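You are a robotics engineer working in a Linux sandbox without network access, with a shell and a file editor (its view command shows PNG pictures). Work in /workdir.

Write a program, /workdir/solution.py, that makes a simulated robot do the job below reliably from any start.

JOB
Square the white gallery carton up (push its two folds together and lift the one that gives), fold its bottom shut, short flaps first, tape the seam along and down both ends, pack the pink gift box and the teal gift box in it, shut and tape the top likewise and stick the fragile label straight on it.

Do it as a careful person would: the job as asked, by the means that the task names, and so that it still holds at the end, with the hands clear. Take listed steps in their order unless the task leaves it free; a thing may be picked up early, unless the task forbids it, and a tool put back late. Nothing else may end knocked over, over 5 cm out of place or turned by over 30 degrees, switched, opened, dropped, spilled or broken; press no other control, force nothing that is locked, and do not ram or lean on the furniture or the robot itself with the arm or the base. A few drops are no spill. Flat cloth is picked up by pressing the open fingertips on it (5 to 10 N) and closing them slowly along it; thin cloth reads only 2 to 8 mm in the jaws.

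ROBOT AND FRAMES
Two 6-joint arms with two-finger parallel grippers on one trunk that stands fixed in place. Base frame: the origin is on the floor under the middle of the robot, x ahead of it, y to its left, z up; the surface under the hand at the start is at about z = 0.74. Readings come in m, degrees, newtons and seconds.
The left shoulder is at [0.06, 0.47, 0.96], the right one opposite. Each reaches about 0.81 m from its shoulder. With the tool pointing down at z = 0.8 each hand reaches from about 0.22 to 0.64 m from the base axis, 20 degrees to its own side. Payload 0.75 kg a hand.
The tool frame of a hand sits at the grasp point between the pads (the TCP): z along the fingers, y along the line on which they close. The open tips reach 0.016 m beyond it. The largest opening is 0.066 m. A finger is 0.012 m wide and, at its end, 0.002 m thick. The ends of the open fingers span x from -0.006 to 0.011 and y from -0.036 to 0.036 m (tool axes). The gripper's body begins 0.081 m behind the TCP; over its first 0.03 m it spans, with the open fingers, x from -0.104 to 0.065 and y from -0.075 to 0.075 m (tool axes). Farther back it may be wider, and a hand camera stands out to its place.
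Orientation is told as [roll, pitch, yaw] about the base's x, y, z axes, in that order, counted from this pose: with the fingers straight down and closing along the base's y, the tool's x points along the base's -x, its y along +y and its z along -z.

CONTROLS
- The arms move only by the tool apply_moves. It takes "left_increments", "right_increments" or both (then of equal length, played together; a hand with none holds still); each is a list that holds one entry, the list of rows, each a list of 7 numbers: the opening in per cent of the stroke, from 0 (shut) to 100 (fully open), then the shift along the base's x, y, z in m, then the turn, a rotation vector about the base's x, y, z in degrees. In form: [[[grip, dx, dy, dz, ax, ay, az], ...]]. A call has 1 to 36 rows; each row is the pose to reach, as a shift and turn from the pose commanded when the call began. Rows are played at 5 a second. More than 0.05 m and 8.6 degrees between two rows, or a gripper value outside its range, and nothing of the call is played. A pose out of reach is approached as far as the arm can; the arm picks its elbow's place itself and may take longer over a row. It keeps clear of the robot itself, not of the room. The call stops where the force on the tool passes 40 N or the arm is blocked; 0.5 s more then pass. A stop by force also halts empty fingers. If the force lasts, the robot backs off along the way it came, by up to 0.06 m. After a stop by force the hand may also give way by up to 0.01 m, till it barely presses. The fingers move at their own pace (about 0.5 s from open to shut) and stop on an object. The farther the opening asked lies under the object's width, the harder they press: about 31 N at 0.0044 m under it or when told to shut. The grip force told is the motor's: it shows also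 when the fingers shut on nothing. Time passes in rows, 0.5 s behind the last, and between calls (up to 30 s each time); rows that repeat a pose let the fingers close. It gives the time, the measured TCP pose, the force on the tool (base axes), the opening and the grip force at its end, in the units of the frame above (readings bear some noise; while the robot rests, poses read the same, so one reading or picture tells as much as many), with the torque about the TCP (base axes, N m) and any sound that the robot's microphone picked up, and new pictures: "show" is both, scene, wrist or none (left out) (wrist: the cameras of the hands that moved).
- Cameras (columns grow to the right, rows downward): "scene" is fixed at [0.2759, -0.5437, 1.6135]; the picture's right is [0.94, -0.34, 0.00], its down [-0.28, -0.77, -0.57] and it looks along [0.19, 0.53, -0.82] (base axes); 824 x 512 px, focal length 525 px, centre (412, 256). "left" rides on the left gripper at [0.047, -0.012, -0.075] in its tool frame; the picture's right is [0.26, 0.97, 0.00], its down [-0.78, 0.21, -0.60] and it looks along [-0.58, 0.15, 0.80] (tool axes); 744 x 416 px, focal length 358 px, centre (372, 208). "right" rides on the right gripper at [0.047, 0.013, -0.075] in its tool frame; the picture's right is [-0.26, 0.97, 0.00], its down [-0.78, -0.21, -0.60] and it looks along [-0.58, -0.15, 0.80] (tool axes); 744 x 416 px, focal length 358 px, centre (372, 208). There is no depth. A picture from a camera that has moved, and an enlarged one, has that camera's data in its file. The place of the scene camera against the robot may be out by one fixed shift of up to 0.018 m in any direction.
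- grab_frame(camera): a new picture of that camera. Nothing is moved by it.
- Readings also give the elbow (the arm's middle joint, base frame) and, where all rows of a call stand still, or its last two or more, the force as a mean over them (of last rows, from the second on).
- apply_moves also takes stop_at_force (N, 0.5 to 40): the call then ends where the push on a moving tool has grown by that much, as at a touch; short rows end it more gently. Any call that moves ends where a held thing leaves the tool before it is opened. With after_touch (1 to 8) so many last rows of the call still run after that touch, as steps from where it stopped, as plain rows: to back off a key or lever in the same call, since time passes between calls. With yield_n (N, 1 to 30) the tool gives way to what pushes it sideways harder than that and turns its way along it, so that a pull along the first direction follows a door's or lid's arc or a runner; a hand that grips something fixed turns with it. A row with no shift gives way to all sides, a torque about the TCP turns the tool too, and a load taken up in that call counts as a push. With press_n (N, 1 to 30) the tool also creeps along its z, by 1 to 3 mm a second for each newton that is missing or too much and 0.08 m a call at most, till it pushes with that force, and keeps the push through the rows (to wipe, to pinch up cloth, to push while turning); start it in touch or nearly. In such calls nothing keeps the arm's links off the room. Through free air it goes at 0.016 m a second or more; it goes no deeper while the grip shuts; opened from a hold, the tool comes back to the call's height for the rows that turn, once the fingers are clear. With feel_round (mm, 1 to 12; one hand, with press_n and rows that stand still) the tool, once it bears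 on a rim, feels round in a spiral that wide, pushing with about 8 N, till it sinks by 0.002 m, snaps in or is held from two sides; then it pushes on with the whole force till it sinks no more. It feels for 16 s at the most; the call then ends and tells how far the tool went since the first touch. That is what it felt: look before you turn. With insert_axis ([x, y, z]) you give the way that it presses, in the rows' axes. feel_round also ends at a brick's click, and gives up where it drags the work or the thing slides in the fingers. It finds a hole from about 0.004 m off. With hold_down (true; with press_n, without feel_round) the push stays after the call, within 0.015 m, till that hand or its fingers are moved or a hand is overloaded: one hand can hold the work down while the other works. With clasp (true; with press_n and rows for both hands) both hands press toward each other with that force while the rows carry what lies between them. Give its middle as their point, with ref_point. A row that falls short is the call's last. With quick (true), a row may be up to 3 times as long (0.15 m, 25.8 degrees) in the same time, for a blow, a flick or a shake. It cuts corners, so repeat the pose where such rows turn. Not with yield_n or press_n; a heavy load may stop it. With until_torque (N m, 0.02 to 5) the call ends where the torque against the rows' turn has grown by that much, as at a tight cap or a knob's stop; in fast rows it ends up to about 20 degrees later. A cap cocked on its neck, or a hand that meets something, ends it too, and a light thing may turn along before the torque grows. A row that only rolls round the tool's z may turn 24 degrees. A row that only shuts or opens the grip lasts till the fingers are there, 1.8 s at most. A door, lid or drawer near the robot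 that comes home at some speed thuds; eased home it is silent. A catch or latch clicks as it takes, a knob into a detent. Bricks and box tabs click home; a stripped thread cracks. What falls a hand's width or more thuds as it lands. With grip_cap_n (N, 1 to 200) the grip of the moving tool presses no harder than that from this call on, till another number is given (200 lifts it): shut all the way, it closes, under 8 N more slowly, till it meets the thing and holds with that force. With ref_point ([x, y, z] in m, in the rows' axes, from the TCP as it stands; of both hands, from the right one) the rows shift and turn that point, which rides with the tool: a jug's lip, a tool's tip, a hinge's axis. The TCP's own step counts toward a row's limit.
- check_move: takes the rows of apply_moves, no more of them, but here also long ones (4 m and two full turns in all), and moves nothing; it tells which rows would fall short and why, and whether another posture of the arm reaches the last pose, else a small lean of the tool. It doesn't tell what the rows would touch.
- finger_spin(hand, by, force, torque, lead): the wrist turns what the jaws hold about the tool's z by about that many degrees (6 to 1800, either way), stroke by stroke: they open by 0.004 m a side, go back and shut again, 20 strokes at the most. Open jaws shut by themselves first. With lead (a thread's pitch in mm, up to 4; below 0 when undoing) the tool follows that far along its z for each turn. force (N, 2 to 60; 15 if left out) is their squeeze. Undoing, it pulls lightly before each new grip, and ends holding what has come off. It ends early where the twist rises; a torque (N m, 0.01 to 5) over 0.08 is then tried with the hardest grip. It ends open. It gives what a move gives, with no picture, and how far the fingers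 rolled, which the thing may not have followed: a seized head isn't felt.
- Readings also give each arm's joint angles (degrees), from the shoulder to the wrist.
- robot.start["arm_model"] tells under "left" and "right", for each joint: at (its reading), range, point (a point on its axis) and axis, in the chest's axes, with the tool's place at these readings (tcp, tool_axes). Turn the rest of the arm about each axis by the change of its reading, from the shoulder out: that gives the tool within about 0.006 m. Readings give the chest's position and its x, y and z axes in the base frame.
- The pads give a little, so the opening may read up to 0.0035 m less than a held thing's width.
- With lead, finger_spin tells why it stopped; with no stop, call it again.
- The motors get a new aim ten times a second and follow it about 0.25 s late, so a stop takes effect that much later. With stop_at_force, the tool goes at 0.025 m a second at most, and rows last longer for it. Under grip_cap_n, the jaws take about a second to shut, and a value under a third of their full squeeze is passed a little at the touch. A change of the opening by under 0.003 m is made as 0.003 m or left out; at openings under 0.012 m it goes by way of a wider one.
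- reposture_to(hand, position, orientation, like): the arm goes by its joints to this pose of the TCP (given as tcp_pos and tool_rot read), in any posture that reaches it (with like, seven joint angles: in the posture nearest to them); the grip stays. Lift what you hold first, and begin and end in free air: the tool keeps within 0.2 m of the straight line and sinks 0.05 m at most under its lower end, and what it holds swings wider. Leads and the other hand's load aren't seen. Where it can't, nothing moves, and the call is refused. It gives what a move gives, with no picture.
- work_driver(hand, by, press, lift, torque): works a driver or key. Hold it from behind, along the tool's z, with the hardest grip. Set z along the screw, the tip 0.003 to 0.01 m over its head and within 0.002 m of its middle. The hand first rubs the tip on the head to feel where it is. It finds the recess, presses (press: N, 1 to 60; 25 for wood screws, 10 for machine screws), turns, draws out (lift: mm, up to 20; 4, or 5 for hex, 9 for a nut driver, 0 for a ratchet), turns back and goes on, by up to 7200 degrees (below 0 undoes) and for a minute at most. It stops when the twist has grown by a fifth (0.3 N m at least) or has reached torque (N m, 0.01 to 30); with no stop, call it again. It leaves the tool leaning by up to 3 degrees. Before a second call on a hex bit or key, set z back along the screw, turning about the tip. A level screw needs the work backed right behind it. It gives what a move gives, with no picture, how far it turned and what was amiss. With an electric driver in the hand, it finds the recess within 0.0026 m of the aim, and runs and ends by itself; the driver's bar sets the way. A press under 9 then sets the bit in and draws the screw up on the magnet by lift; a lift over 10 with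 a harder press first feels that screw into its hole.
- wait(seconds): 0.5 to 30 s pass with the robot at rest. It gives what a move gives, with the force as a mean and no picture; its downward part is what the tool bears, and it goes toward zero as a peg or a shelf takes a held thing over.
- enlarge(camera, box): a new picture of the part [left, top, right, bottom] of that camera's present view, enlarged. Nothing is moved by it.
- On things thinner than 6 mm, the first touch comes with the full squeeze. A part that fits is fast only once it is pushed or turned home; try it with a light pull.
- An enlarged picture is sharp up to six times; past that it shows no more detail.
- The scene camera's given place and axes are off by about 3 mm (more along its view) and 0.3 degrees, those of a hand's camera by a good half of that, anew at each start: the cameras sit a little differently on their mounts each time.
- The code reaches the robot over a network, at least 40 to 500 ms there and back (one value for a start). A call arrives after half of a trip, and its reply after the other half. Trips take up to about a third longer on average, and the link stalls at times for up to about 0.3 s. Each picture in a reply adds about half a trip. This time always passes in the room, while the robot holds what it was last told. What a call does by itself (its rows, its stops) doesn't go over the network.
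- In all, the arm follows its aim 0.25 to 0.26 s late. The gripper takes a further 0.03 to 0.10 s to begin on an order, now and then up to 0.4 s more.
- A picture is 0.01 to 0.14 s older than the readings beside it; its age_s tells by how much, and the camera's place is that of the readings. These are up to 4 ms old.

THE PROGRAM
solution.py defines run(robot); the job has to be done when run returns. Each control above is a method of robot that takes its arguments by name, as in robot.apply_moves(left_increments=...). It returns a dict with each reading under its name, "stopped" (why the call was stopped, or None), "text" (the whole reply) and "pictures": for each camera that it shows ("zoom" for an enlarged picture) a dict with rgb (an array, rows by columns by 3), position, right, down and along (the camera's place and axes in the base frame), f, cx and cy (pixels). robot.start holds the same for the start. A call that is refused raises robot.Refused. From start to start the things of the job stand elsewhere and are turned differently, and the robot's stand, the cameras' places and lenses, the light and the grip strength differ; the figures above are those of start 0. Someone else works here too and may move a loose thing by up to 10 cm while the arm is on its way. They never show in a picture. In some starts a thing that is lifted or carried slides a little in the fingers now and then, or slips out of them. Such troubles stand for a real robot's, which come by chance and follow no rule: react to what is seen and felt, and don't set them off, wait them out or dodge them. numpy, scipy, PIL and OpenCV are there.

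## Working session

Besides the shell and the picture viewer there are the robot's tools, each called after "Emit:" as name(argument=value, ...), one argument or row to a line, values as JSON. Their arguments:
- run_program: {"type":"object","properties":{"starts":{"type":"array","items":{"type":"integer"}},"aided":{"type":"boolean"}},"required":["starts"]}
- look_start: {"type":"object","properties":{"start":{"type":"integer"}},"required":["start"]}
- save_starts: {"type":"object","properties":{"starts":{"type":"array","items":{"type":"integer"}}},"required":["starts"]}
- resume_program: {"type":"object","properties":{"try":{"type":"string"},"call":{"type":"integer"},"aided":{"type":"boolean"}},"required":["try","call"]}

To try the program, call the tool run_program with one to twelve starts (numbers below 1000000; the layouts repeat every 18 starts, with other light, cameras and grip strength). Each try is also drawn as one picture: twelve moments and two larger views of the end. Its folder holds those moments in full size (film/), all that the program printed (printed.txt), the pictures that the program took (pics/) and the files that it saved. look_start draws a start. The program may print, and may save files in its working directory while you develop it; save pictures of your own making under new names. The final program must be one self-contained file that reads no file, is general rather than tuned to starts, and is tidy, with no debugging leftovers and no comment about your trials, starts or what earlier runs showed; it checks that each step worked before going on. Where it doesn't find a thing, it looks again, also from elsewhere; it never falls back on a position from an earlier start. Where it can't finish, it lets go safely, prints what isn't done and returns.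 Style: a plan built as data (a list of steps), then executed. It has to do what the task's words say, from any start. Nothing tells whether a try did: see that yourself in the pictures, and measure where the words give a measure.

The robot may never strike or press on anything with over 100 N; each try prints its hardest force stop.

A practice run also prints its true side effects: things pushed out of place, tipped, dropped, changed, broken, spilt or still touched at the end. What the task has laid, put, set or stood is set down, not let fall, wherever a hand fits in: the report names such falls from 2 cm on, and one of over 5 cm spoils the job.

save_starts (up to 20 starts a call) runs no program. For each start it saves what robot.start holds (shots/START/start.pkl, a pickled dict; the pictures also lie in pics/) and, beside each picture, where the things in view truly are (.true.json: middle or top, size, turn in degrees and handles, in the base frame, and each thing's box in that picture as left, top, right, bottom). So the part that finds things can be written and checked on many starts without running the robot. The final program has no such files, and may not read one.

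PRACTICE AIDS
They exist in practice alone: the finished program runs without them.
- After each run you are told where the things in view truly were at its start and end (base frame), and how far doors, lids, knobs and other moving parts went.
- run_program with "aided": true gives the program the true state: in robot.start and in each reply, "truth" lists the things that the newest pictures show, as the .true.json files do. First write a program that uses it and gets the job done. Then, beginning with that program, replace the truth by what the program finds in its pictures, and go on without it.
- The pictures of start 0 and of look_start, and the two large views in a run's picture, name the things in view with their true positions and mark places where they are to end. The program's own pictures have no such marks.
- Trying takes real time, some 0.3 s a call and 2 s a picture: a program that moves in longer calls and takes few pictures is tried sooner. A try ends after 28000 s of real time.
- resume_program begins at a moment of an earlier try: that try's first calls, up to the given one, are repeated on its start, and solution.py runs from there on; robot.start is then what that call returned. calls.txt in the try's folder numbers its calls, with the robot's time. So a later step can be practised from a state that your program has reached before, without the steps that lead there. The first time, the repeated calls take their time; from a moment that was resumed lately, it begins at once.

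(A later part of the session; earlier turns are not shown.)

Emit:
run_program(
  starts=[0,1,3,13],
  aided=true,
)

```text
start 0: the program ran to its end; ended at 386 s after 221 calls; force stops 0; side effects: none; picture: runs/099_start0/film.png
truly, at the start (base frame, m): white gallery carton middle [0.47, -0.123, 0.742], turned -90.0 degrees; pink gift box middle [0.365, 0.158, 0.757], turned -86.0 degrees; white gallery carton inside top [0.426, -0.123, 0.813], turned -90.0 degrees; teal gift box middle [0.498, 0.142, 0.757], turned -96.0 degrees; fragile label middle [0.591, 0.168, 0.815], turned -96.0 degrees; white gallery carton left bottom flap middle [0.388, -0.093, 0.748], turned to 0.0 degrees (shut 90.0, open 0.0); white gallery carton front bottom flap middle [0.384, -0.123, 0.742], turned to 0.0 degrees (shut 90.0, open 0.0); white gallery carton left wall middle [0.47, -0.093, 0.748], turned to 2.0 degrees (shut 90.0, open 0.0); white gallery carton back bottom flap middle [0.383, -0.263, 0.751], turned to 0.0 degrees (shut 90.0, open 0.0); white gallery carton back wall middle [0.47, -0.263, 0.751], turned to 178.0 degrees (shut 90.0, open 0.0); white gallery carton left top flap middle [0.553, -0.093, 0.748], turned to 0.0 degrees (shut 90.0, open 0.0); white gallery carton right wall middle [0.47, -0.293, 0.744], turned to 2.0 degrees (shut 90.0, open 0.0); white gallery carton front top flap middle [0.557, -0.124, 0.742], turned to 0.0 degrees (shut 90.0, open 0.0); white gallery carton back top flap middle [0.556, -0.264, 0.751], turned to 0.0 degrees (shut 90.0, open 0.0); label feeder middle [0.617, 0.165, 0.777], turned -96.0 degrees
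truly, at the end (base frame, m): pink gift box middle [0.365, 0.158, 0.757], turned -86.0 degrees; white gallery carton inside top [0.425, -0.094, 0.813], turned -103.0 degrees; teal gift box middle [0.498, 0.142, 0.757], turned -96.0 degrees; fragile label middle [0.591, 0.168, 0.815], turned -96.0 degrees; white gallery carton right bottom flap middle [0.351, -0.252, 0.744], turned to -0.0 degrees (shut 90.0, open 0.0); white gallery carton back bottom flap middle [0.354, -0.222, 0.751], turned to 0.0 degrees (shut 90.0, open 0.0); white gallery carton right wall middle [0.431, -0.27, 0.744], turned to 2.0 degrees (shut 90.0, open 0.0); white gallery carton back wall middle [0.438, -0.24, 0.751], turned to 178.0 degrees (shut 90.0, open 0.0); white gallery carton front bottom flap middle [0.384, -0.085, 0.742], turned to 0.0 degrees (shut 90.0, open 0.0); white gallery carton right top flap middle [0.512, -0.288, 0.744], turned to 0.1 degrees (shut 90.0, open 0.0); white gallery carton back top flap middle [0.522, -0.259, 0.751], turned to 0.0 degrees (shut 90.0, open 0.0); white gallery carton left bottom flap middle [0.394, -0.056, 0.748], turned to -0.1 degrees (shut 90.0, open 0.0); white gallery carton left wall middle [0.475, -0.074, 0.748], turned to 2.0 degrees (shut 90.0, open 0.0); white gallery carton front top flap middle [0.552, -0.122, 0.742], turned to 0.0 degrees (shut 90.0, open 0.0); white gallery carton left top flap middle [0.555, -0.092, 0.748], turned to 0.0 degrees (shut 90.0, open 0.0); label feeder middle [0.617, 0.165, 0.777], turned -96.0 degrees
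truly, parts that move: white gallery carton left bottom flap turns from 90 (shut) to 0 (open) degrees: 0 at the start, -0.1 to 0 on the way, -0.1 at the end; white gallery carton front bottom flap turns from 90 (shut) to 0 (open) degrees: 0 at the start, 0 to 0 on the way, 0 at the end; white gallery carton left wall turns from 90 (shut) to 0 (open) degrees: 2 at the start, 2 to 2 on the way, 2 at the end; white gallery carton back bottom flap turns from 90 (shut) to 0 (open) degrees: 0 at the start, 0 to 0 on the way, 0 at the end; white gallery carton back wall turns from 90 (shut) to 0 (open) degrees: 178 at the start, 178 to 178 on the way, 178 at the end; white gallery carton left top flap turns from 90 (shut) to 0 (open) degrees: 0 at the start, 0 to 0 on the way, 0 at the end; white gallery carton right wall turns from 90 (shut) to 0 (open) degrees: 2 at the start, 2 to 2 on the way, 2 at the end; white gallery carton front top flap turns from 90 (shut) to 0 (open) degrees: 0 at the start, 0 to 0 on the way, 0 at the end

start 1: the program ran to its end; ended at 488 s after 214 calls; force stops 0; side effects: none; picture: runs/099_start1/film.png
truly, at the start (base frame, m): pink gift box middle [0.409, 0.09, 0.757], turned -75.0 degrees; white gallery carton inside top [0.475, -0.17, 0.813], turned -90.0 degrees; teal gift box middle [0.528, 0.114, 0.757], turned -74.0 degrees; fragile label middle [0.648, 0.107, 0.815], turned -89.0 degrees; white gallery carton front bottom flap middle [0.434, -0.17, 0.742], turned to 0.0 degrees (shut 90.0, open 0.0); white gallery carton left bottom flap middle [0.438, -0.14, 0.748], turned to 0.0 degrees (shut 90.0, open 0.0); white gallery carton back bottom flap middle [0.434, -0.31, 0.751], turned to 0.0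 degrees (shut 90.0, open 0.0); white gallery carton right bottom flap middle [0.438, -0.34, 0.744], turned to -0.0 degrees (shut 90.0, open 0.0); white gallery carton left wall middle [0.52, -0.14, 0.748], turned to 2.0 degrees (shut 90.0, open 0.0); white gallery carton back wall middle [0.52, -0.31, 0.751], turned to 178.0 degrees (shut 90.0, open 0.0); white gallery carton right wall middle [0.52, -0.34, 0.744], turned to 2.0 degrees (shut 90.0, open 0.0); white gallery carton left top flap middle [0.602, -0.14, 0.748], turned to 0.0 degrees (shut 90.0, open 0.0); white gallery carton front top flap middle [0.606, -0.17, 0.742], turned to 0.0 degrees (shut 90.0, open 0.0); white gallery carton back top flap middle [0.606, -0.31, 0.751], turned to 0.0 degrees (shut 90.0, open 0.0); white gallery carton right top flap middle [0.602, -0.34, 0.744], turned to -0.0 degrees (shut 90.0, open 0.0)
truly, at the end (base frame, m): white gallery carton middle [0.487, -0.155, 0.742], turned -92.0 degrees; pink gift box middle [0.409, 0.09, 0.757], turned -75.0 degrees; white gallery carton inside top [0.442, -0.153, 0.814], turned -92.0 degrees; teal gift box middle [0.528, 0.114, 0.757], turned -74.0 degrees; fragile label middle [0.648, 0.107, 0.815], turned -89.0 degrees; white gallery carton back bottom flap middle [0.396, -0.292, 0.75], turned to 0.5 degrees (shut 90.0, open 0.0); white gallery carton right bottom flap middle [0.399, -0.322, 0.744], turned to -0.1 degrees (shut 90.0, open 0.0); white gallery carton front bottom flap middle [0.401, -0.152, 0.742], turned to 0.0 degrees (shut 90.0, open 0.0); white gallery carton left bottom flap middle [0.405, -0.122, 0.748], turned to 0.0 degrees (shut 90.0, open 0.0); white gallery carton back wall middle [0.483, -0.294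, 0.751], turned to 178.0 degrees (shut 90.0, open 0.0); white gallery carton right wall middle [0.482, -0.325, 0.744], turned to 2.0 degrees (shut 90.0, open 0.0); white gallery carton left wall middle [0.488, -0.125, 0.748], turned to 2.0 degrees (shut 90.0, open 0.0); white gallery carton back top flap middle [0.569, -0.297, 0.751], turned to 0.0 degrees (shut 90.0, open 0.0); white gallery carton right top flap middle [0.564, -0.327, 0.744], turned to -0.0 degrees (shut 90.0, open 0.0); white gallery carton front top flap middle [0.573, -0.157, 0.742], turned to 0.0 degrees (shut 90.0, open 0.0); white gallery carton left top flap middle [0.57, -0.127, 0.748], turned to 0.0 degrees (shut 90.0, open 0.0)
truly, parts that move: white gallery carton front bottom flap turns from 90 (shut) to 0 (open) degrees: 0 at the start, 0 to 0 on the way, 0 at the end; white gallery carton left bottom flap turns from 90 (shut) to 0 (open) degrees: 0 at the start, 0 to 0 on the way, 0 at the end; white gallery carton back bottom flap turns from 90 (shut) to 0 (open) degrees: 0 at the start, 0 to 0.6 on the way, 0.5 at the end; white gallery carton right bottom flap turns from 90 (shut) to 0 (open) degrees: -0 at the start, -0.1 to -0 on the way, -0.1 at the end; white gallery carton left wall turns from 90 (shut) to 0 (open) degrees: 2 at the start, 2 to 2 on the way, 2 at the end; white gallery carton back wall turns from 90 (shut) to 0 (open) degrees: 178 at the start, 178 to 178 on the way, 178 at the end; white gallery carton right wall turns from 90 (shut) to 0 (open) degrees: 2 at the start, 2 to 2 on the way, 2 at the end; white gallery carton left top flap turns from 90 (shut) to 0 (open) degrees: 0 at the start, 0 to 0 on the way, 0 at the end

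start 3: the program ran to its end; ended at 845 s after 370 calls; force stops 0; side effects: none; picture: runs/099_start3/film.png
truly, at the start (base frame, m): white gallery carton middle [0.42, -0.02, 0.742], turned -90.0 degrees; pink gift box middle [0.307, 0.255, 0.757], turned -101.0 degrees; white gallery carton inside top [0.375, -0.02, 0.813], turned -90.0 degrees; teal gift box middle [0.438, 0.261, 0.757], turned -112.0 degrees; fragile label middle [0.54, 0.263, 0.815], turned -86.0 degrees; white gallery carton left bottom flap middle [0.338, 0.01, 0.748], turned to 0.0 degrees (shut 90.0, open 0.0); white gallery carton front bottom flap middle [0.334, -0.02, 0.742], turned to 0.0 degrees (shut 90.0, open 0.0); white gallery carton left wall middle [0.42, 0.01, 0.748], turned to 2.0 degrees (shut 90.0, open 0.0); white gallery carton back bottom flap middle [0.334, -0.16, 0.751], turned to 0.0 degrees (shut 90.0, open 0.0); white gallery carton back wall middle [0.42, -0.16, 0.751], turned to 178.0 degrees (shut 90.0, open 0.0); white gallery carton left top flap middle [0.502, 0.01, 0.748], turned to 0.0 degrees (shut 90.0, open 0.0); white gallery carton front top flap middle [0.506, -0.02, 0.742], turned to 0.0 degrees (shut 90.0, open 0.0); white gallery carton right bottom flap middle [0.338, -0.19, 0.744], turned to -0.0 degrees (shut 90.0, open 0.0); white gallery carton right wall middle [0.42, -0.19, 0.744], turned to 2.0 degrees (shut 90.0, open 0.0); white gallery carton back top flap middle [0.506, -0.16, 0.751], turned to 0.0 degrees (shut 90.0, open 0.0); white gallery carton right top flap middle [0.502, -0.19, 0.744], turned to -0.0 degrees (shut 90.0, open 0.0)
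truly, at the end (base frame, m): white gallery carton middle [0.481, -0.098, 0.861], turned 133.0 degrees; pink gift box middle [0.307, 0.255, 0.757], turned -101.0 degrees; white gallery carton inside top [0.429, -0.147, 0.906], turned 133.0 degrees; teal gift box middle [0.438, 0.261, 0.757], turned -112.0 degrees; fragile label middle [0.54, 0.263, 0.815], turned -86.0 degrees; white gallery carton back wall middle [0.374, -0.194, 0.861], turned to 91.4 degrees (shut 90.0, open 0.0); red tape gun middle [0.461, -0.537, 0.769], turned 2.0 degrees; white gallery carton back bottom flap middle [0.4, -0.169, 0.912], turned to 90.5 degrees (shut 90.0, open 0.0); white gallery carton left bottom flap middle [0.473, -0.194, 0.903], turned to 98.3 degrees (shut 90.0, open 0.0); white gallery carton left wall middle [0.497, -0.221, 0.861], turned to 88.6 degrees (shut 90.0, open 0.0); white gallery carton back top flap middle [0.374, -0.193, 0.775], turned to 0.7 degrees (shut 90.0, open 0.0); white gallery carton left top flap middle [0.497, -0.221, 0.779], turned to 0.0 degrees (shut 90.0, open 0.0); white gallery carton front bottom flap middle [0.455, -0.122, 0.912], turned to 90.7 degrees (shut 90.0, open 0.0); white gallery carton right bottom flap middle [0.382, -0.098, 0.905], turned to 94.6 degrees (shut 90.0, open 0.0); label feeder middle [0.566, 0.265, 0.777], turned -86.0 degrees; white gallery carton right wall middle [0.358, -0.071, 0.861], turned to 88.6 degrees (shut 90.0, open 0.0)
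truly, parts that move: white gallery carton left bottom flap turns from 90 (shut) to 0 (open) degrees: 0 at the start, -0.3 to 156.3 on the way, 98.3 at the end; white gallery carton front bottom flap turns from 90 (shut) to 0 (open) degrees: 0 at the start, -1.5 to 90.8 on the way, 90.7 at the end; white gallery carton left wall turns from 90 (shut) to 0 (open) degrees: 2 at the start, 2 to 135 on the way, 88.6 at the end; white gallery carton back bottom flap turns from 90 (shut) to 0 (open) degrees: 0 at the start, -0.6 to 90.6 on the way, 90.5 at the end; white gallery carton back wall turns from 90 (shut) to 0 (open) degrees: 178 at the start, 45 to 178 on the way, 91.4 at the end; white gallery carton left top flap turns from 90 (shut) to 0 (open) degrees: 0 at the start, 0 to 0 on the way, 0 at the end; white gallery carton front top flap turns from 90 (shut) to 0 (open) degrees: 0 at the start, -1.8 to 1.5 on the way, 0.5 at the end; white gallery carton right bottom flap turns from 90 (shut) to 0 (open) degrees: -0 at the start, -0 to 156.4 on the way, 94.6 at the end

start 13: the program ran to its end; ended at 305 s after 161 calls; force stops 3, the hardest at 47 N; side effects: none; picture: runs/099_start13/film.png
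truly, at the start (base frame, m): white gallery carton middle [0.42, -0.17, 0.742], turned -90.0 degrees; pink gift box middle [0.321, 0.111, 0.757], turned -72.0 degrees; white gallery carton inside top [0.375, -0.17, 0.813], turned -90.0 degrees; teal gift box middle [0.42, 0.093, 0.757], turned -92.0 degrees; fragile label middle [0.524, 0.097, 0.815], turned -70.0 degrees; white gallery carton left bottom flap middle [0.338, -0.14, 0.748], turned to 0.0 degrees (shut 90.0, open 0.0); white gallery carton front bottom flap middle [0.334, -0.17, 0.742], turned to 0.0 degrees (shut 90.0, open 0.0); white gallery carton left wall middle [0.42, -0.14, 0.748], turned to 2.0 degrees (shut 90.0, open 0.0); white gallery carton back bottom flap middle [0.334, -0.31, 0.751], turned to 0.0 degrees (shut 90.0, open 0.0); white gallery carton back wall middle [0.42, -0.31, 0.751], turned to 178.0 degrees (shut 90.0, open 0.0); white gallery carton left top flap middle [0.502, -0.14, 0.748], turned to 0.0 degrees (shut 90.0, open 0.0); white gallery carton right bottom flap middle [0.338, -0.34, 0.744], turned to -0.0 degrees (shut 90.0, open 0.0); white gallery carton front top flap middle [0.506, -0.17, 0.742], turned to 0.0 degrees (shut 90.0, open 0.0); label feeder middle [0.549, 0.106, 0.777], turned -70.0 degrees; white gallery carton right wall middle [0.42, -0.34, 0.744], turned to 2.0 degrees (shut 90.0, open 0.0); white gallery carton back top flap middle [0.506, -0.31, 0.751], turned to 0.0 degrees (shut 90.0, open 0.0)
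truly, at the end (base frame, m): pink gift box middle [0.321, 0.111, 0.757], turned -72.0 degrees; white gallery carton inside top [0.413, -0.145, 0.813], turned -108.0 degrees; teal gift box middle [0.42, 0.093, 0.757], turned -92.0 degrees; fragile label middle [0.524, 0.097, 0.815], turned -70.0 degrees; white gallery carton right bottom flap middle [0.325, -0.295, 0.744], turned to -0.0 degrees (shut 90.0, open 0.0); white gallery carton back bottom flap middle [0.331, -0.265, 0.751], turned to 0.0 degrees (shut 90.0, open 0.0); white gallery carton right wall middle [0.403, -0.321, 0.744], turned to 2.0 degrees (shut 90.0, open 0.0); white gallery carton back wall middle [0.413, -0.292, 0.751], turned to 178.0 degrees (shut 90.0, open 0.0); white gallery carton right top flap middle [0.482, -0.346, 0.744], turned to -0.0 degrees (shut 90.0, open 0.0); white gallery carton back top flap middle [0.495, -0.318, 0.751], turned to 0.0 degrees (shut 90.0, open 0.0); white gallery carton front bottom flap middle [0.373, -0.132, 0.742], turned to 0.0 degrees (shut 90.0, open 0.0); white gallery carton left bottom flap middle [0.386, -0.105, 0.748], turned to 0.0 degrees (shut 90.0, open 0.0); red tape gun middle [0.434, -0.569, 0.769], turned -10.0 degrees; white gallery carton left wall middle [0.465, -0.13, 0.748], turned to 2.0 degrees (shut 90.0, open 0.0); white gallery carton front top flap middle [0.538, -0.185, 0.742], turned to 0.0 degrees (shut 90.0, open 0.0); white gallery carton left top flap middle [0.543, -0.155, 0.748], turned to 0.0 degrees (shut 90.0, open 0.0)
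truly, parts that move: white gallery carton left bottom flap turns from 90 (shut) to 0 (open) degrees: 0 at the start, 0 to 0 on the way, 0 at the end; white gallery carton front bottom flap turns from 90 (shut) to 0 (open) degrees: 0 at the start, 0 to 0 on the way, 0 at the end; white gallery carton left wall turns from 90 (shut) to 0 (open) degrees: 2 at the start, 2 to 2 on the way, 2 at the end; white gallery carton back bottom flap turns from 90 (shut) to 0 (open) degrees: 0 at the start, 0 to 0 on the way, 0 at the end; white gallery carton back wall turns from 90 (shut) to 0 (open) degrees: 178 at the start, 178 to 178 on the way, 178 at the end; white gallery carton left top flap turns from 90 (shut) to 0 (open) degrees: 0 at the start, 0 to 0 on the way, 0 at the end; white gallery carton right bottom flap turns from 90 (shut) to 0 (open) degrees: -0 at the start, -0 to -0 on the way, -0 at the end; white gallery carton front top flap turns from 90 (shut) to 0 (open) degrees: 0 at the start, 0 to 0 on the way, 0 at the end
```

```bash
cd /workdir; dev/sum 99
```

```text
#### 099_start0 0@1,49 1@49,59 2@59,77,93,109,139,163,187,205 0@1,46 1@46,55 2@55,69,86,102,118,134,148,164,180,196,212 0@1,55 1@55,66 2@66,83,99,118,138 0@1,51 1@51,60 2@60,78,103,121 3@122,138 4@139,155,176 5@180,203 6@204,283,349,356,363
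  TEXT 81 ["right hand out of reach, approached as far as the arm can: row 11 (row 11: the arm can't take that pose from this posture; short by 0.004 m and 1.0 
  TEXT 85 ["right hand out of reach, approached as far as the arm can: row 1 (row 1: the arm can't take that pose from this posture; short by 0.004 m and 0.0 de
  TEXT 86 ["right hand out of reach, approached as far as the arm can: row 1 (row 1: the arm can't take that pose from this posture; short by 0.009 m and 2.0 de
  TEXT 88 ["right hand out of reach, approached as far as the arm can: row 1 (row 1: the arm can't take that pose from this posture; short by 0.005 m and 1.0 de
  TEXT 91 ["right hand out of reach, approached as far as the arm can: row 11 (row 11: the arm can't take that pose from this posture; short by 0.003 m and 2.0 
  TEXT 107 ["right hand out of reach, approached as far as the arm can: row 14 (row 14: the arm can't take that pose from this posture; short by 0.003 m and 2.0 
ledge [-1 55] 3.1
  TEXT 143 ["left hand out of reach, approached as far as the arm can: row 15 (row 15: the arm can't take that pose from this posture; short by 0.01 m and 3.0 de
  TEXT 151 ["left hand out of reach, approached as far as the arm can: row 2 (row 2: the arm can't take that pose from this posture; short by 0.005 m and 0.0 deg
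square the carton up: the left hand cannot reach [ 0.419 -0.019  0.913] (joints [  53.   29.   91.  186.  -11. -108.])
   at 161 ['lift_fold:1542', 'press:1434', 'go:1377', 'move:499', 'follow:243']
  TEXT 162 ['left hand out of reach, approached as far as the arm can: row 7 (row 7: the arm is stretched; short by 0.022 m and 4.0 degrees)']
  TEXT 167 ['left hand out of reach, approached as far as the arm can: row 1 (row 1: the arm is stretched; short by 0.041 m and 6.0 degrees)']
  TEXT 180 ['left hand out of reach, approached as far as the arm can: row 26 (row 26: the arm is stretched; short by 0.006 m and 0.0 degrees)']
  TEXT 181 ['left hand out of reach, approached as far as the arm can: row 1 (row 1: the arm is stretched; short by 0.003 m and 0.0 degrees)']
  TEXT 182 ['left hand out of reach, approached as far as the arm can: row 1 (row 1: the arm is stretched; short by 0.004 m and 0.0 degrees)']
square the carton up: the left hand cannot reach [ 0.336 -0.075  1.091] (joints [74. nan nan nan nan nan])
   at 185 ['lift_fold:1541', 'go:1377', 'move:499', 'follow:243']
  TEXT 186 ['left hand out of reach, approached as far as the arm can: row 1 (row 1: the arm is stretched; short by 0.026 m and 3.0 degrees)']
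  TEXT 191 ['left hand out of reach, approached as far as the arm can: row 1 (row 1: the arm is stretched; short by 0.037 m and 7.0 degrees)']
square the carton up: the left hand cannot reach [ 0.333 -0.065  1.11 ] (joints [74. nan nan nan nan nan])
   at 203 ['lift_fold:1539', 'move:499', 'follow:243']
  TEXT 204 ['left hand out of reach, approached as far as the arm can: row 5 (row 5: the arm is stretched; short by 0.006 m and 1.0 degrees)']
  TEXT 209 ['left hand out of reach, approached as far as the arm can: row 1 (row 1: the arm is stretched; short by 0.038 m and 7.0 degrees)']
square the carton up: the left hand cannot reach [ 0.331 -0.074  1.097] (joints [74. nan nan nan nan nan])
   at 221 ['lift_fold:1539', 'move:499', 'follow:243']
halted
end call 221 real 399 cpu 22
#### 099_start1
  search 56 feeder T[648 107 815] yaw-89.0 tilt0 d[-6  0  0] dyaw0.0
FAILED
end call 214 real 506 cpu 35
#### 099_start13
  STOP 95 stopped in row 5 (right hand): the force on the tool passed its limit at 40 N (the readings are from after the
square the carton up: the move was stopped: stopped in row 5 (right hand): the force on the tool passed its limit at 40 N (the readings are from after the stop); the commanded pose is now th
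   at 95 ['lift_fold:1537', 'move:500', 'play:473']
  TEXT 97 ["left hand out of reach, approached as far as the arm can: row 11 (row 11: the arm can't take that pose from this posture; short by 0.02 m and 6.0 de
  TEXT 103 ['left hand out of reach, approached as far as the arm can: row 5 (row 5: the arm is stretched; short by 0.007 m and 1.0 degrees)']
  STOP 115 stopped in row 5 (right hand): the force on the tool passed its limit at 45 N (the readings are from after the
square the carton up: the move was stopped: stopped in row 5 (right hand): the force on the tool passed its limit at 45 N (the readings are from after the stop); the commanded pose is now th
   at 115 ['lift_fold:1537', 'move:500', 'play:473']
  TEXT 122 ["left hand out of reach, approached as far as the arm can: row 25 (row 25: the arm would meet the robot's body; short by 0.019 m and 3.0 degrees)"]
  STOP 134 stopped in row 5 (right hand): the force on the tool passed its limit at 47 N (the readings are from after the
square the carton up: the move was stopped: stopped in row 5 (right hand): the force on the tool passed its limit at 47 N (the readings are from after the stop); the commanded pose is now th
   at 134 ['lift_fold:1537', 'move:500', 'play:473']
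  TEXT 136 ["left hand out of reach, approached as far as the arm can: row 11 (row 11: the arm can't take that pose from this posture; short by 0.013 m and 4.0 d
  TEXT 142 ["left hand out of reach, approached as far as the arm can: row 1 (row 1: the arm can't take that pose from this posture; short by 0.044 m and 6.0 deg
  TEXT 150 ["left hand out of reach, approached as far as the arm can: row 1 (row 1: the arm can't take that pose from this posture; short by 0.006 m and 1.0 deg
  TEXT 156 ['left hand out of reach, approached as far as the arm can: row 10 (row 10: joint 4 at its end (1 is at the shoulder); short by 0.005 m and 1.0 degree
  TEXT 161 ['left hand out of reach, approached as far as the arm can: row 2 (row 2: joint 4 at its end (1 is at the shoulder); short by 0.004 m and 1.0 degrees)
ledge [246  10] 222.0
square the carton up: the finger has missed the lower flap
   at 161 ['lift_fold:1545']
halted
end call 161 real 311 cpu 19
#### 099_start3
  search 59 gun T[ 463 -438  769] yaw0.0 tilt0 d[-7 -6  0] dyaw-0.9
ledge [-1  0] 3.2
  STOP 171 stopped in row 32 (left hand): the held thing left the tool; the commanded pose is now the measured one
  see 207 gun 1v b0.89 s0.15 T[ 463 -438  769] yaw0.0 tilt0 d[-6 -4  0] dyaw-1.5
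  see 229 carton 2v b0.72 s0.08 T[ 427 -146  861] psi133 up1.00 sk-1 [94,90,94,90] [0,2,0,0] | d[-2 -6  0] r[0 0 0] sk1 [3,0,-1,0] [1,1,1,0]
   unsure 285 1v b0.68 s0.10
   unsure 288 1v b0.50 s0.17
  see 288 carton 1v b0.50 s0.17 T[ 427 -146  861] psi133 up1.00 sk-1 [95,90,98,91] [0,1,0,0] | d[-2 -6  0] r[ 0  0 -1] sk1 [3,0,-4,-1] [1,2,1,-1]
   unsure 305 1v b0.69 s0.09
   unsure 306 1v b0.69 s0.08
   unsure 309 1v b0.38 s0.16
   unsure 329 1v b0.69 s0.08
tape the bottom: the left hand has no posture for holding the flaps
   at 344 ['close_in:1384', 'approach:2393', 'approach:773', 'choose:759']
tape the bottom: the left hand has no posture for a look
   at 356 ['is_taped:1904', 'look:1216', 'point_camera:1212', 'lookouts:1208', 'choose:759']
tape the bottom: the left hand has no posture for a look
   at 363 ['is_taped:1904', 'look:1216', 'point_camera:1212', 'lookouts:1208', 'choose:759']
tape the bottom: the left hand has no posture for a look
   at 370 ['is_taped:1904', 'look:1216', 'point_camera:1212', 'lookouts:1208', 'choose:759']
halted
end call 370 real 1032 cpu 73
#### 099_start0 0@1,49 1@49,59 2@59,77,93,109,139,163,187,205 0@1,46 1@46,55 2@55,69,86,102,118,134,148,164,180,196,212 0@1,55 1@55,66 2@66,83,99,118,138 0@1,51 1@51,60 2@60,78,103,121 3@122,138 4@139,155,176 5@180,203 6@204,283,349,356,363
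  TEXT 81 ["right hand out of reach, approached as far as the arm can: row 11 (row 11: the arm can't take that pose from this posture; short by 0.004 m and 1.0 
  TEXT 85 ["right hand out of reach, approached as far as the arm can: row 1 (row 1: the arm can't take that pose from this posture; short by 0.004 m and 0.0 de
  TEXT 86 ["right hand out of reach, approached as far as the arm can: row 1 (row 1: the arm can't take that pose from this posture; short by 0.009 m and 2.0 de
  TEXT 88 ["right hand out of reach, approached as far as the arm can: row 1 (row 1: the arm can't take that pose from this posture; short by 0.005 m and 1.0 de
  TEXT 91 ["right hand out of reach, approached as far as the arm can: row 11 (row 11: the arm can't take that pose from this posture; short by 0.003 m and 2.0 
  TEXT 107 ["right hand out of reach, approached as far as the arm can: row 14 (row 14: the arm can't take that pose from this posture; short by 0.003 m and 2.0 
ledge [-1 55] 3.1
  TEXT 143 ["left hand out of reach, approached as far as the arm can: row 15 (row 15: the arm can't take that pose from this posture; short by 0.01 m and 3.0 de
  TEXT 151 ["left hand out of reach, approached as far as the arm can: row 2 (row 2: the arm can't take that pose from this posture; short by 0.005 m and 0.0 deg
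square the carton up: the left hand cannot reach [ 0.419 -0.019  0.913] (joints [  53.   29.   91.  186.  -11. -108.])
   at 161 ['lift_fold:1542', 'press:1434', 'go:1377', 'move:499', 'follow:243']
  TEXT 162 ['left hand out of reach, approached as far as the arm can: row 7 (row 7: the arm is stretched; short by 0.022 m and 4.0 degrees)']
  TEXT 167 ['left hand out of reach, approached as far as the arm can: row 1 (row 1: the arm is stretched; short by 0.041 m and 6.0 degrees)']
  TEXT 180 ['left hand out of reach, approached as far as the arm can: row 26 (row 26: the arm is stretched; short by 0.006 m and 0.0 degrees)']
  TEXT 181 ['left hand out of reach, approached as far as the arm can: row 1 (row 1: the arm is stretched; short by 0.003 m and 0.0 degrees)']
  TEXT 182 ['left hand out of reach, approached as far as the arm can: row 1 (row 1: the arm is stretched; short by 0.004 m and 0.0 degrees)']
square the carton up: the left hand cannot reach [ 0.336 -0.075  1.091] (joints [74. nan nan nan nan nan])
   at 185 ['lift_fold:1541', 'go:1377', 'move:499', 'follow:243']
  TEXT 186 ['left hand out of reach, approached as far as the arm can: row 1 (row 1: the arm is stretched; short by 0.026 m and 3.0 degrees)']
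  TEXT 191 ['left hand out of reach, approached as far as the arm can: row 1 (row 1: the arm is stretched; short by 0.037 m and 7.0 degrees)']
square the carton up: the left hand cannot reach [ 0.333 -0.065  1.11 ] (joints [74. nan nan nan nan nan])
   at 203 ['lift_fold:1539', 'move:499', 'follow:243']
  TEXT 204 ['left hand out of reach, approached as far as the arm can: row 5 (row 5: the arm is stretched; short by 0.006 m and 1.0 degrees)']
  TEXT 209 ['left hand out of reach, approached as far as the arm can: row 1 (row 1: the arm is stretched; short by 0.038 m and 7.0 degrees)']
square the carton up: the left hand cannot reach [ 0.331 -0.074  1.097] (joints [74. nan nan nan nan nan])
   at 221 ['lift_fold:1539', 'move:499', 'follow:243']
halted
end call 221 real 399 cpu 22
#### 099_start1
  search 56 feeder T[648 107 815] yaw-89.0 tilt0 d[-6  0  0] dyaw0.0
FAILED
end call 214 real 506 cpu 35
#### 099_start13
  STOP 95 stopped in row 5 (right hand): the force on the tool passed its limit at 40 N (the readings are from after the
square the carton up: the move was stopped: stopped in row 5 (right hand): the force on the tool passed its limit at 40 N (the readings are from after the stop); the commanded pose is now th
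   at 95 ['lift_fold:1537', 'move:500', 'play:473']
  TEXT 97 ["left hand out of reach, approached as far as the arm can: row 11 (row 11: the arm can't take that pose from this posture; short by 0.02 m and 6.0 de
  TEXT 103 ['left hand out of reach, approached as far as the arm can: row 5 (row 5: the arm is stretched; short by 0.007 m and 1.0 degrees)']
  STOP 115 stopped in row 5 (right hand): the force on the tool passed its limit at 45 N (the readings are from after the
square the carton up: the move was stopped: stopped in row 5 (right hand): the force on the tool passed its limit at 45 N (the readings are from after the stop); the commanded pose is now th
   at 115 ['lift_fold:1537', 'move:500', 'play:473']
  TEXT 122 ["left hand out of reach, approached as far as the arm can: row 25 (row 25: the arm would meet the robot's body; short by 0.019 m and 3.0 degrees)"]
  STOP 134 stopped in row 5 (right hand): the force on the tool passed its limit at 47 N (the readings are from after the
square the carton up: the move was stopped: stopped in row 5 (right hand): the force on the tool passed its limit at 47 N (the readings are from after the stop); the commanded pose is now th
   at 134 ['lift_fold:1537', 'move:500', 'play:473']
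  TEXT 136 ["left hand out of reach, approached as far as the arm can: row 11 (row 11: the arm can't take that pose from this posture; short by 0.013 m and 4.0 d
  TEXT 142 ["left hand out of reach, approached as far as the arm can: row 1 (row 1: the arm can't take that pose from this posture; short by 0.044 m and 6.0 deg
  TEXT 150 ["left hand out of reach, approached as far as the arm can: row 1 (row 1: the arm can't take that pose from this posture; short by 0.006 m and 1.0 deg
  TEXT 156 ['left hand out of reach, approached as far as the arm can: row 10 (row 10: joint 4 at its end (1 is at the shoulder); short by 0.005 m and 1.0 degree
  TEXT 161 ['left hand out of reach, approached as far as the arm can: row 2 (row 2: joint 4 at its end (1 is at the shoulder); short by 0.004 m and 1.0 degrees)
ledge [246  10] 222.0
square the carton up: the finger has missed the lower flap
   at 161 ['lift_fold:1545']
halted
end call 161 real 311 cpu 19
#### 099_start3
  search 59 gun T[ 463 -438  769] yaw0.0 tilt0 d[-7 -6  0] dyaw-0.9
ledge [-1  0] 3.2
  STOP 171 stopped in row 32 (left hand): the held thing left the tool; the commanded pose is now the measured one
  see 207 gun 1v b0.89 s0.15 T[ 463 -438  769] yaw0.0 tilt0 d[-6 -4  0] dyaw-1.5
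  see 229 carton 2v b0.72 s0.08 T[ 427 -146  861] psi133 up1.00 sk-1 [94,90,94,90] [0,2,0,0] | d[-2 -6  0] r[0 0 0] sk1 [3,0,-1,0] [1,1,1,0]
   unsure 285 1v b0.68 s0.10
   unsure 288 1v b0.50 s0.17
  see 288 carton 1v b0.50 s0.17 T[ 427 -146  861] psi133 up1.00 sk-1 [95,90,98,91] [0,1,0,0] | d[-2 -6  0] r[ 0  0 -1] sk1 [3,0,-4,-1] [1,2,1,-1]
   unsure 305 1v b0.69 s0.09
   unsure 306 1v b0.69 s0.08
   unsure 309 1v b0.38 s0.16
   unsure 329 1v b0.69 s0.08
tape the bottom: the left hand has no posture for holding the flaps
   at 344 ['close_in:1384', 'approach:2393', 'approach:773', 'choose:759']
tape the bottom: the left hand has no posture for a look
   at 356 ['is_taped:1904', 'look:1216', 'point_camera:1212', 'lookouts:1208', 'choose:759']
tape the bottom: the left hand has no posture for a look
   at 363 ['is_taped:1904', 'look:1216', 'point_camera:1212', 'lookouts:1208', 'choose:759']
< truncated lines 156-161 >
... the arm can: row 11 (row 11: the arm can't take that pose from this posture; short by 0.004 m and 1.0 
  TEXT 85 ["right hand out of reach, approached as far as the arm can: row 1 (row 1: the arm can't take that pose from this posture; short by 0.004 m and 0.0 de
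  TEXT 86 ["right hand out of reach, approached as far as the arm can: row 1 (row 1: the arm can't take that pose from this posture; short by 0.009 m and 2.0 de
  TEXT 88 ["right hand out of reach, approached as far as the arm can: row 1 (row 1: the arm can't take that pose from this posture; short by 0.005 m and 1.0 de
  TEXT 91 ["right hand out of reach, approached as far as the arm can: row 11 (row 11: the arm can't take that pose from this posture; short by 0.003 m and 2.0 
  TEXT 107 ["right hand out of reach, approached as far as the arm can: row 14 (row 14: the arm can't take that pose from this posture; short by 0.003 m and 2.0 
ledge [-1 55] 3.1
  TEXT 143 ["left hand out of reach, approached as far as the arm can: row 15 (row 15: the arm can't take that pose from this posture; short by 0.01 m and 3.0 de
  TEXT 151 ["left hand out of reach, approached as far as the arm can: row 2 (row 2: the arm can't take that pose from this posture; short by 0.005 m and 0.0 deg
square the carton up: the left hand cannot reach [ 0.419 -0.019  0.913] (joints [  53.   29.   91.  186.  -11. -108.])
   at 161 ['lift_fold:1542', 'press:1434', 'go:1377', 'move:499', 'follow:243']
  TEXT 162 ['left hand out of reach, approached as far as the arm can: row 7 (row 7: the arm is stretched; short by 0.022 m and 4.0 degrees)']
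  TEXT 167 ['left hand out of reach, approached as far as the arm can: row 1 (row 1: the arm is stretched; short by 0.041 m and 6.0 degrees)']
  TEXT 180 ['left hand out of reach, approached as far as the arm can: row 26 (row 26: the arm is stretched; short by 0.006 m and 0.0 degrees)']
  TEXT 181 ['left hand out of reach, approached as far as the arm can: row 1 (row 1: the arm is stretched; short by 0.003 m and 0.0 degrees)']
  TEXT 182 ['left hand out of reach, approached as far as the arm can: row 1 (row 1: the arm is stretched; short by 0.004 m and 0.0 degrees)']
square the carton up: the left hand cannot reach [ 0.336 -0.075  1.091] (joints [74. nan nan nan nan nan])
   at 185 ['lift_fold:1541', 'go:1377', 'move:499', 'follow:243']
  TEXT 186 ['left hand out of reach, approached as far as the arm can: row 1 (row 1: the arm is stretched; short by 0.026 m and 3.0 degrees)']
  TEXT 191 ['left hand out of reach, approached as far as the arm can: row 1 (row 1: the arm is stretched; short by 0.037 m and 7.0 degrees)']
square the carton up: the left hand cannot reach [ 0.333 -0.065  1.11 ] (joints [74. nan nan nan nan nan])
   at 203 ['lift_fold:1539', 'move:499', 'follow:243']
  TEXT 204 ['left hand out of reach, approached as far as the arm can: row 5 (row 5: the arm is stretched; short by 0.006 m and 1.0 degrees)']
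  TEXT 209 ['left hand out of reach, approached as far as the arm can: row 1 (row 1: the arm is stretched; short by 0.038 m and 7.0 degrees)']
square the carton up: the left hand cannot reach [ 0.331 -0.074  1.097] (joints [74. nan nan nan nan nan])
   at 221 ['lift_fold:1539', 'move:499', 'follow:243']
halted
end call 221 real 399 cpu 22
#### 099_start1
  search 56 feeder T[648 107 815] yaw-89.0 tilt0 d[-6  0  0] dyaw0.0
FAILED
end call 214 real 506 cpu 35
#### 099_start13
  STOP 95 stopped in row 5 (right hand): the force on the tool passed its limit at 40 N (the readings are from after the
square the carton up: the move was stopped: stopped in row 5 (right hand): the force on the tool passed its limit at 40 N (the readings are from after the stop); the commanded pose is now th
   at 95 ['lift_fold:1537', 'move:500', 'play:473']
  TEXT 97 ["left hand out of reach, approached as far as the arm can: row 11 (row 11: the arm can't take that pose from this posture; short by 0.02 m and 6.0 de
  TEXT 103 ['left hand out of reach, approached as far as the arm can: row 5 (row 5: the arm is stretched; short by 0.007 m and 1.0 degrees)']
  STOP 115 stopped in row 5 (right hand): the force on the tool passed its limit at 45 N (the readings are from after the
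square the carton up: the move was stopped: stopped in row 5 (right hand): the force on the tool passed its limit at 45 N (the readings are from after the stop); the commanded pose is now th
   at 115 ['lift_fold:1537', 'move:500', 'play:473']
  TEXT 122 ["left hand out of reach, approached as far as the arm can: row 25 (row 25: the arm would meet the robot's body; short by 0.019 m and 3.0 degrees)"]
  STOP 134 stopped in row 5 (right hand): the force on the tool passed its limit at 47 N (the readings are from after the
square the carton up: the move was stopped: stopped in row 5 (right hand): the force on the tool passed its limit at 47 N (the readings are from after the stop); the commanded pose is now th
   at 134 ['lift_fold:1537', 'move:500', 'play:473']
  TEXT 136 ["left hand out of reach, approached as far as the arm can: row 11 (row 11: the arm can't take that pose from this posture; short by 0.013 m and 4.0 d
  TEXT 142 ["left hand out of reach, approached as far as the arm can: row 1 (row 1: the arm can't take that pose from this posture; short by 0.044 m and 6.0 deg
  TEXT 150 ["left hand out of reach, approached as far as the arm can: row 1 (row 1: the arm can't take that pose from this posture; short by 0.006 m and 1.0 deg
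  TEXT 156 ['left hand out of reach, approached as far as the arm can: row 10 (row 10: joint 4 at its end (1 is at the shoulder); short by 0.005 m and 1.0 degree
  TEXT 161 ['left hand out of reach, approached as far as the arm can: row 2 (row 2: joint 4 at its end (1 is at the shoulder); short by 0.004 m and 1.0 degrees)
ledge [246  10] 222.0
square the carton up: the finger has missed the lower flap
   at 161 ['lift_fold:1545']
halted
end call 161 real 311 cpu 19
#### 099_start3
  search 59 gun T[ 463 -438  769] yaw0.0 tilt0 d[-7 -6  0] dyaw-0.9
ledge [-1  0] 3.2
  STOP 171 stopped in row 32 (left hand): the held thing left the tool; the commanded pose is now the measured one
  see 207 gun 1v b0.89 s0.15 T[ 463 -438  769] yaw0.0 tilt0 d[-6 -4  0] dyaw-1.5
  see 229 carton 2v b0.72 s0.08 T[ 427 -146  861] psi133 up1.00 sk-1 [94,90,94,90] [0,2,0,0] | d[-2 -6  0] r[0 0 0] sk1 [3,0,-1,0] [1,1,1,0]
   unsure 285 1v b0.68 s0.10
   unsure 288 1v b0.50 s0.17
  see 288 carton 1v b0.50 s0.17 T[ 427 -146  861] psi133 up1.00 sk-1 [95,90,98,91] [0,1,0,0] | d[-2 -6  0] r[ 0  0 -1] sk1 [3,0,-4,-1] [1,2,1,-1]
   unsure 305 1v b0.69 s0.09
   unsure 306 1v b0.69 s0.08
   unsure 309 1v b0.38 s0.16
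   unsure 329 1v b0.69 s0.08
tape the bottom: the left hand has no posture for holding the flaps
   at 344 ['close_in:1384', 'approach:2393', 'approach:773', 'choose:759']
tape the bottom: the left hand has no posture for a look
   at 356 ['is_taped:1904', 'look:1216', 'point_camera:1212', 'lookouts:1208', 'choose:759']
tape the bottom: the left hand has no posture for a look
   at 363 ['is_taped:1904', 'look:1216', 'point_camera:1212', 'lookouts:1208', 'choose:759']
tape the bottom: the left hand has no posture for a look
   at 370 ['is_taped:1904', 'look:1216', 'point_camera:1212', 'lookouts:1208', 'choose:759']
halted
end call 370 real 1032 cpu 73
#### 099_start0 0@1,49 1@49,59 2@59,77,93,109,139,163,187,205 0@1,46 1@46,55 2@55,69,86,102,118,134,148,164,180,196,212 0@1,55 1@55,66 2@66,83,99,118,138 0@1,51 1@51,60 2@60,78,103,121 3@122,138 4@139,155,176 5@180,203 6@204,283,349,356,363
  TEXT 81 ["right hand out of reach, approached as far as the arm can: row 11 (row 11: the arm can't take that pose from this posture; short by 0.004 m and 1.0 
  TEXT 85 ["right hand out of reach, approached as far as the arm can: row 1 (row 1: the arm can't take that pose from this posture; short by 0.004 m and 0.0 de
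  TEXT 86 ["right hand out of reach, approached as far as the arm can: row 1 (row 1: the arm can't take that pose from this posture; short by 0.009 m and 2.0 de
  TEXT 88 ["right hand out of reach, approached as far as the arm can: row 1 (row 1: the arm can't take that pose from this posture; short by 0.005 m and 1.0 de
  TEXT 91 ["right hand out of reach, approached as far as the arm can: row 11 (row 11: the arm can't take that pose from this posture; short by 0.003 m and 2.0 
  TEXT 107 ["right hand out of reach, approached as far as the arm can: row 14 (row 14: the arm can't take that pose from this posture; short by 0.003 m and 2.0 
ledge [-1 55] 3.1
  TEXT 143 ["left hand out of reach, approached as far as the arm can: row 15 (row 15: the arm can't take that pose from this posture; short by 0.01 m and 3.0 de
  TEXT 151 ["left hand out of reach, approached as far as the arm can: row 2 (row 2: the arm can't take that pose from this posture; short by 0.005 m and 0.0 deg
square the carton up: the left hand cannot reach [ 0.419 -0.019  0.913] (joints [  53.   29.   91.  186.  -11. -108.])
   at 161 ['lift_fold:1542', 'press:1434', 'go:1377', 'move:499', 'follow:243']
  TEXT 162 ['left hand out of reach, approached as far as the arm can: row 7 (row 7: the arm is stretched; short by 0.022 m and 4.0 degrees)']
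  TEXT 167 ['left hand out of reach, approached as far as the arm can: row 1 (row 1: the arm is stretched; short by 0.041 m and 6.0 degrees)']
  TEXT 180 ['left hand out of reach, approached as far as the arm can: row 26 (row 26: the arm is stretched; short by 0.006 m and 0.0 degrees)']
  TEXT 181 ['left hand out of reach, approached as far as the arm can: row 1 (row 1: the arm is stretched; short by 0.003 m and 0.0 degrees)']
  TEXT 182 ['left hand out of reach, approached as far as the arm can: row 1 (row 1: the arm is stretched; short by 0.004 m and 0.0 degrees)']
square the carton up: the left hand cannot reach [ 0.336 -0.075  1.091] (joints [74. nan nan nan nan nan])
   at 185 ['lift_fold:1541', 'go:1377', 'move:499', 'follow:243']
  TEXT 186 ['left hand out of reach, approached as far as the arm can: row 1 (row 1: the arm is stretched; short by 0.026 m and 3.0 degrees)']
  TEXT 191 ['left hand out of reach, approached as far as the arm can: row 1 (row 1: the arm is stretched; short by 0.037 m and 7.0 degrees)']
square the carton up: the left hand cannot reach [ 0.333 -0.065  1.11 ] (joints [74. nan nan nan nan nan])
   at 203 ['lift_fold:1539', 'move:499', 'follow:243']
  TEXT 204 ['left hand out of reach, approached as far as the arm can: row 5 (row 5: the arm is stretched; short by 0.006 m and 1.0 degrees)']
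  TEXT 209 ['left hand out of reach, approached as far as the arm can: row 1 (row 1: the arm is stretched; short by 0.038 m and 7.0 degrees)']
square the carton up: the left hand cannot reach [ 0.331 -0.074  1.097] (joints [74. nan nan nan nan nan])
   at 221 ['lift_fold:1539', 'move:499', 'follow:243']
halted
end call 221 real 399 cpu 22
#### 099_start1
  search 56 feeder T[648 107 815] yaw-89.0 tilt0 d[-6  0  0] dyaw0.0
FAILED
end call 214 real 506 cpu 35
#### 099_start13
  STOP 95 stopped in row 5 (right hand): the force on the tool passed its limit at 40 N (the readings are from after the
square the carton up: the move was stopped: stopped in row 5 (right hand): the force on the tool passed its limit at 40 N (the readings are from after the stop); the commanded pose is now th
   at 95 ['lift_fold:1537', 'move:500', 'play:473']
  TEXT 97 ["left hand out of reach, approached as far as the arm can: row 11 (row 11: the arm can't take that pose from this posture; short by 0.02 m and 6.0 de
  TEXT 103 ['left hand out of reach, approached as far as the arm can: row 5 (row 5: the arm is stretched; short by 0.007 m and 1.0 degrees)']
  STOP 115 stopped in row 5 (right hand): the force on the tool passed its limit at 45 N (the readings are from after the
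square the carton up: the move was stopped: stopped in row 5 (right hand): the force on the tool passed its limit at 45 N (the readings are from after the stop); the commanded pose is now th
   at 115 ['lift_fold:1537', 'move:500', 'play:473']
  TEXT 122 ["left hand out of reach, approached as far as the arm can: row 25 (row 25: the arm would meet the robot's body; short by 0.019 m and 3.0 degrees)"]
  STOP 134 stopped in row 5 (right hand): the force on the tool passed its limit at 47 N (the readings are from after the
square the carton up: the move was stopped: stopped in row 5 (right hand): the force on the tool passed its limit at 47 N (the readings are from after the stop); the commanded pose is now th
   at 134 ['lift_fold:1537', 'move:500', 'play:473']
  TEXT 136 ["left hand out of reach, approached as far as the arm can: row 11 (row 11: the arm can't take that pose from this posture; short by 0.013 m and 4.0 d
  TEXT 142 ["left hand out of reach, approached as far as the arm can: row 1 (row 1: the arm can't take that pose from this posture; short by 0.044 m and 6.0 deg
  TEXT 150 ["left hand out of reach, approached as far as the arm can: row 1 (row 1: the arm can't take that pose from this posture; short by 0.006 m and 1.0 deg
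  TEXT 156 ['left hand out of reach, approached as far as the arm can: row 10 (row 10: joint 4 at its end (1 is at the shoulder); short by 0.005 m and 1.0 degree
  TEXT 161 ['left hand out of reach, approached as far as the arm can: row 2 (row 2: joint 4 at its end (1 is at the shoulder); short by 0.004 m and 1.0 degrees)
ledge [246  10] 222.0
square the carton up: the finger has missed the lower flap
   at 161 ['lift_fold:1545']
halted
end call 161 real 311 cpu 19
#### 099_start3
  search 59 gun T[ 463 -438  769] yaw0.0 tilt0 d[-7 -6  0] dyaw-0.9
ledge [-1  0] 3.2
  STOP 171 stopped in row 32 (left hand): the held thing left the tool; the commanded pose is now the measured one
  see 207 gun 1v b0.89 s0.15 T[ 463 -438  769] yaw0.0 tilt0 d[-6 -4  0] dyaw-1.5
  see 229 carton 2v b0.72 s0.08 T[ 427 -146  861] psi133 up1.00 sk-1 [94,90,94,90] [0,2,0,0] | d[-2 -6  0] r[0 0 0] sk1 [3,0,-1,0] [1,1,1,0]
   unsure 285 1v b0.68 s0.10
   unsure 288 1v b0.50 s0.17
  see 288 carton 1v b0.50 s0.17 T[ 427 -146  861] psi133 up1.00 sk-1 [95,90,98,91] [0,1,0,0] | d[-2 -6  0] r[ 0  0 -1] sk1 [3,0,-4,-1] [1,2,1,-1]
   unsure 305 1v b0.69 s0.09
   unsure 306 1v b0.69 s0.08
   unsure 309 1v b0.38 s0.16
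   unsure 329 1v b0.69 s0.08
tape the bottom: the left hand has no posture for holding the flaps
   at 344 ['close_in:1384', 'approach:2393', 'approach:773', 'choose:759']
tape the bottom: the left hand has no posture for a look
   at 356 ['is_taped:1904', 'look:1216', 'point_camera:1212', 'lookouts:1208', 'choose:759']
tape the bottom: the left hand has no posture for a look
   at 363 ['is_taped:1904', 'look:1216', 'point_camera:1212', 'lookouts:1208', 'choose:759']
tape the bottom: the left hand has no posture for a look
   at 370 ['is_taped:1904', 'look:1216', 'point_camera:1212', 'lookouts:1208', 'choose:759']
halted
end call 370 real 1032 cpu 73
```

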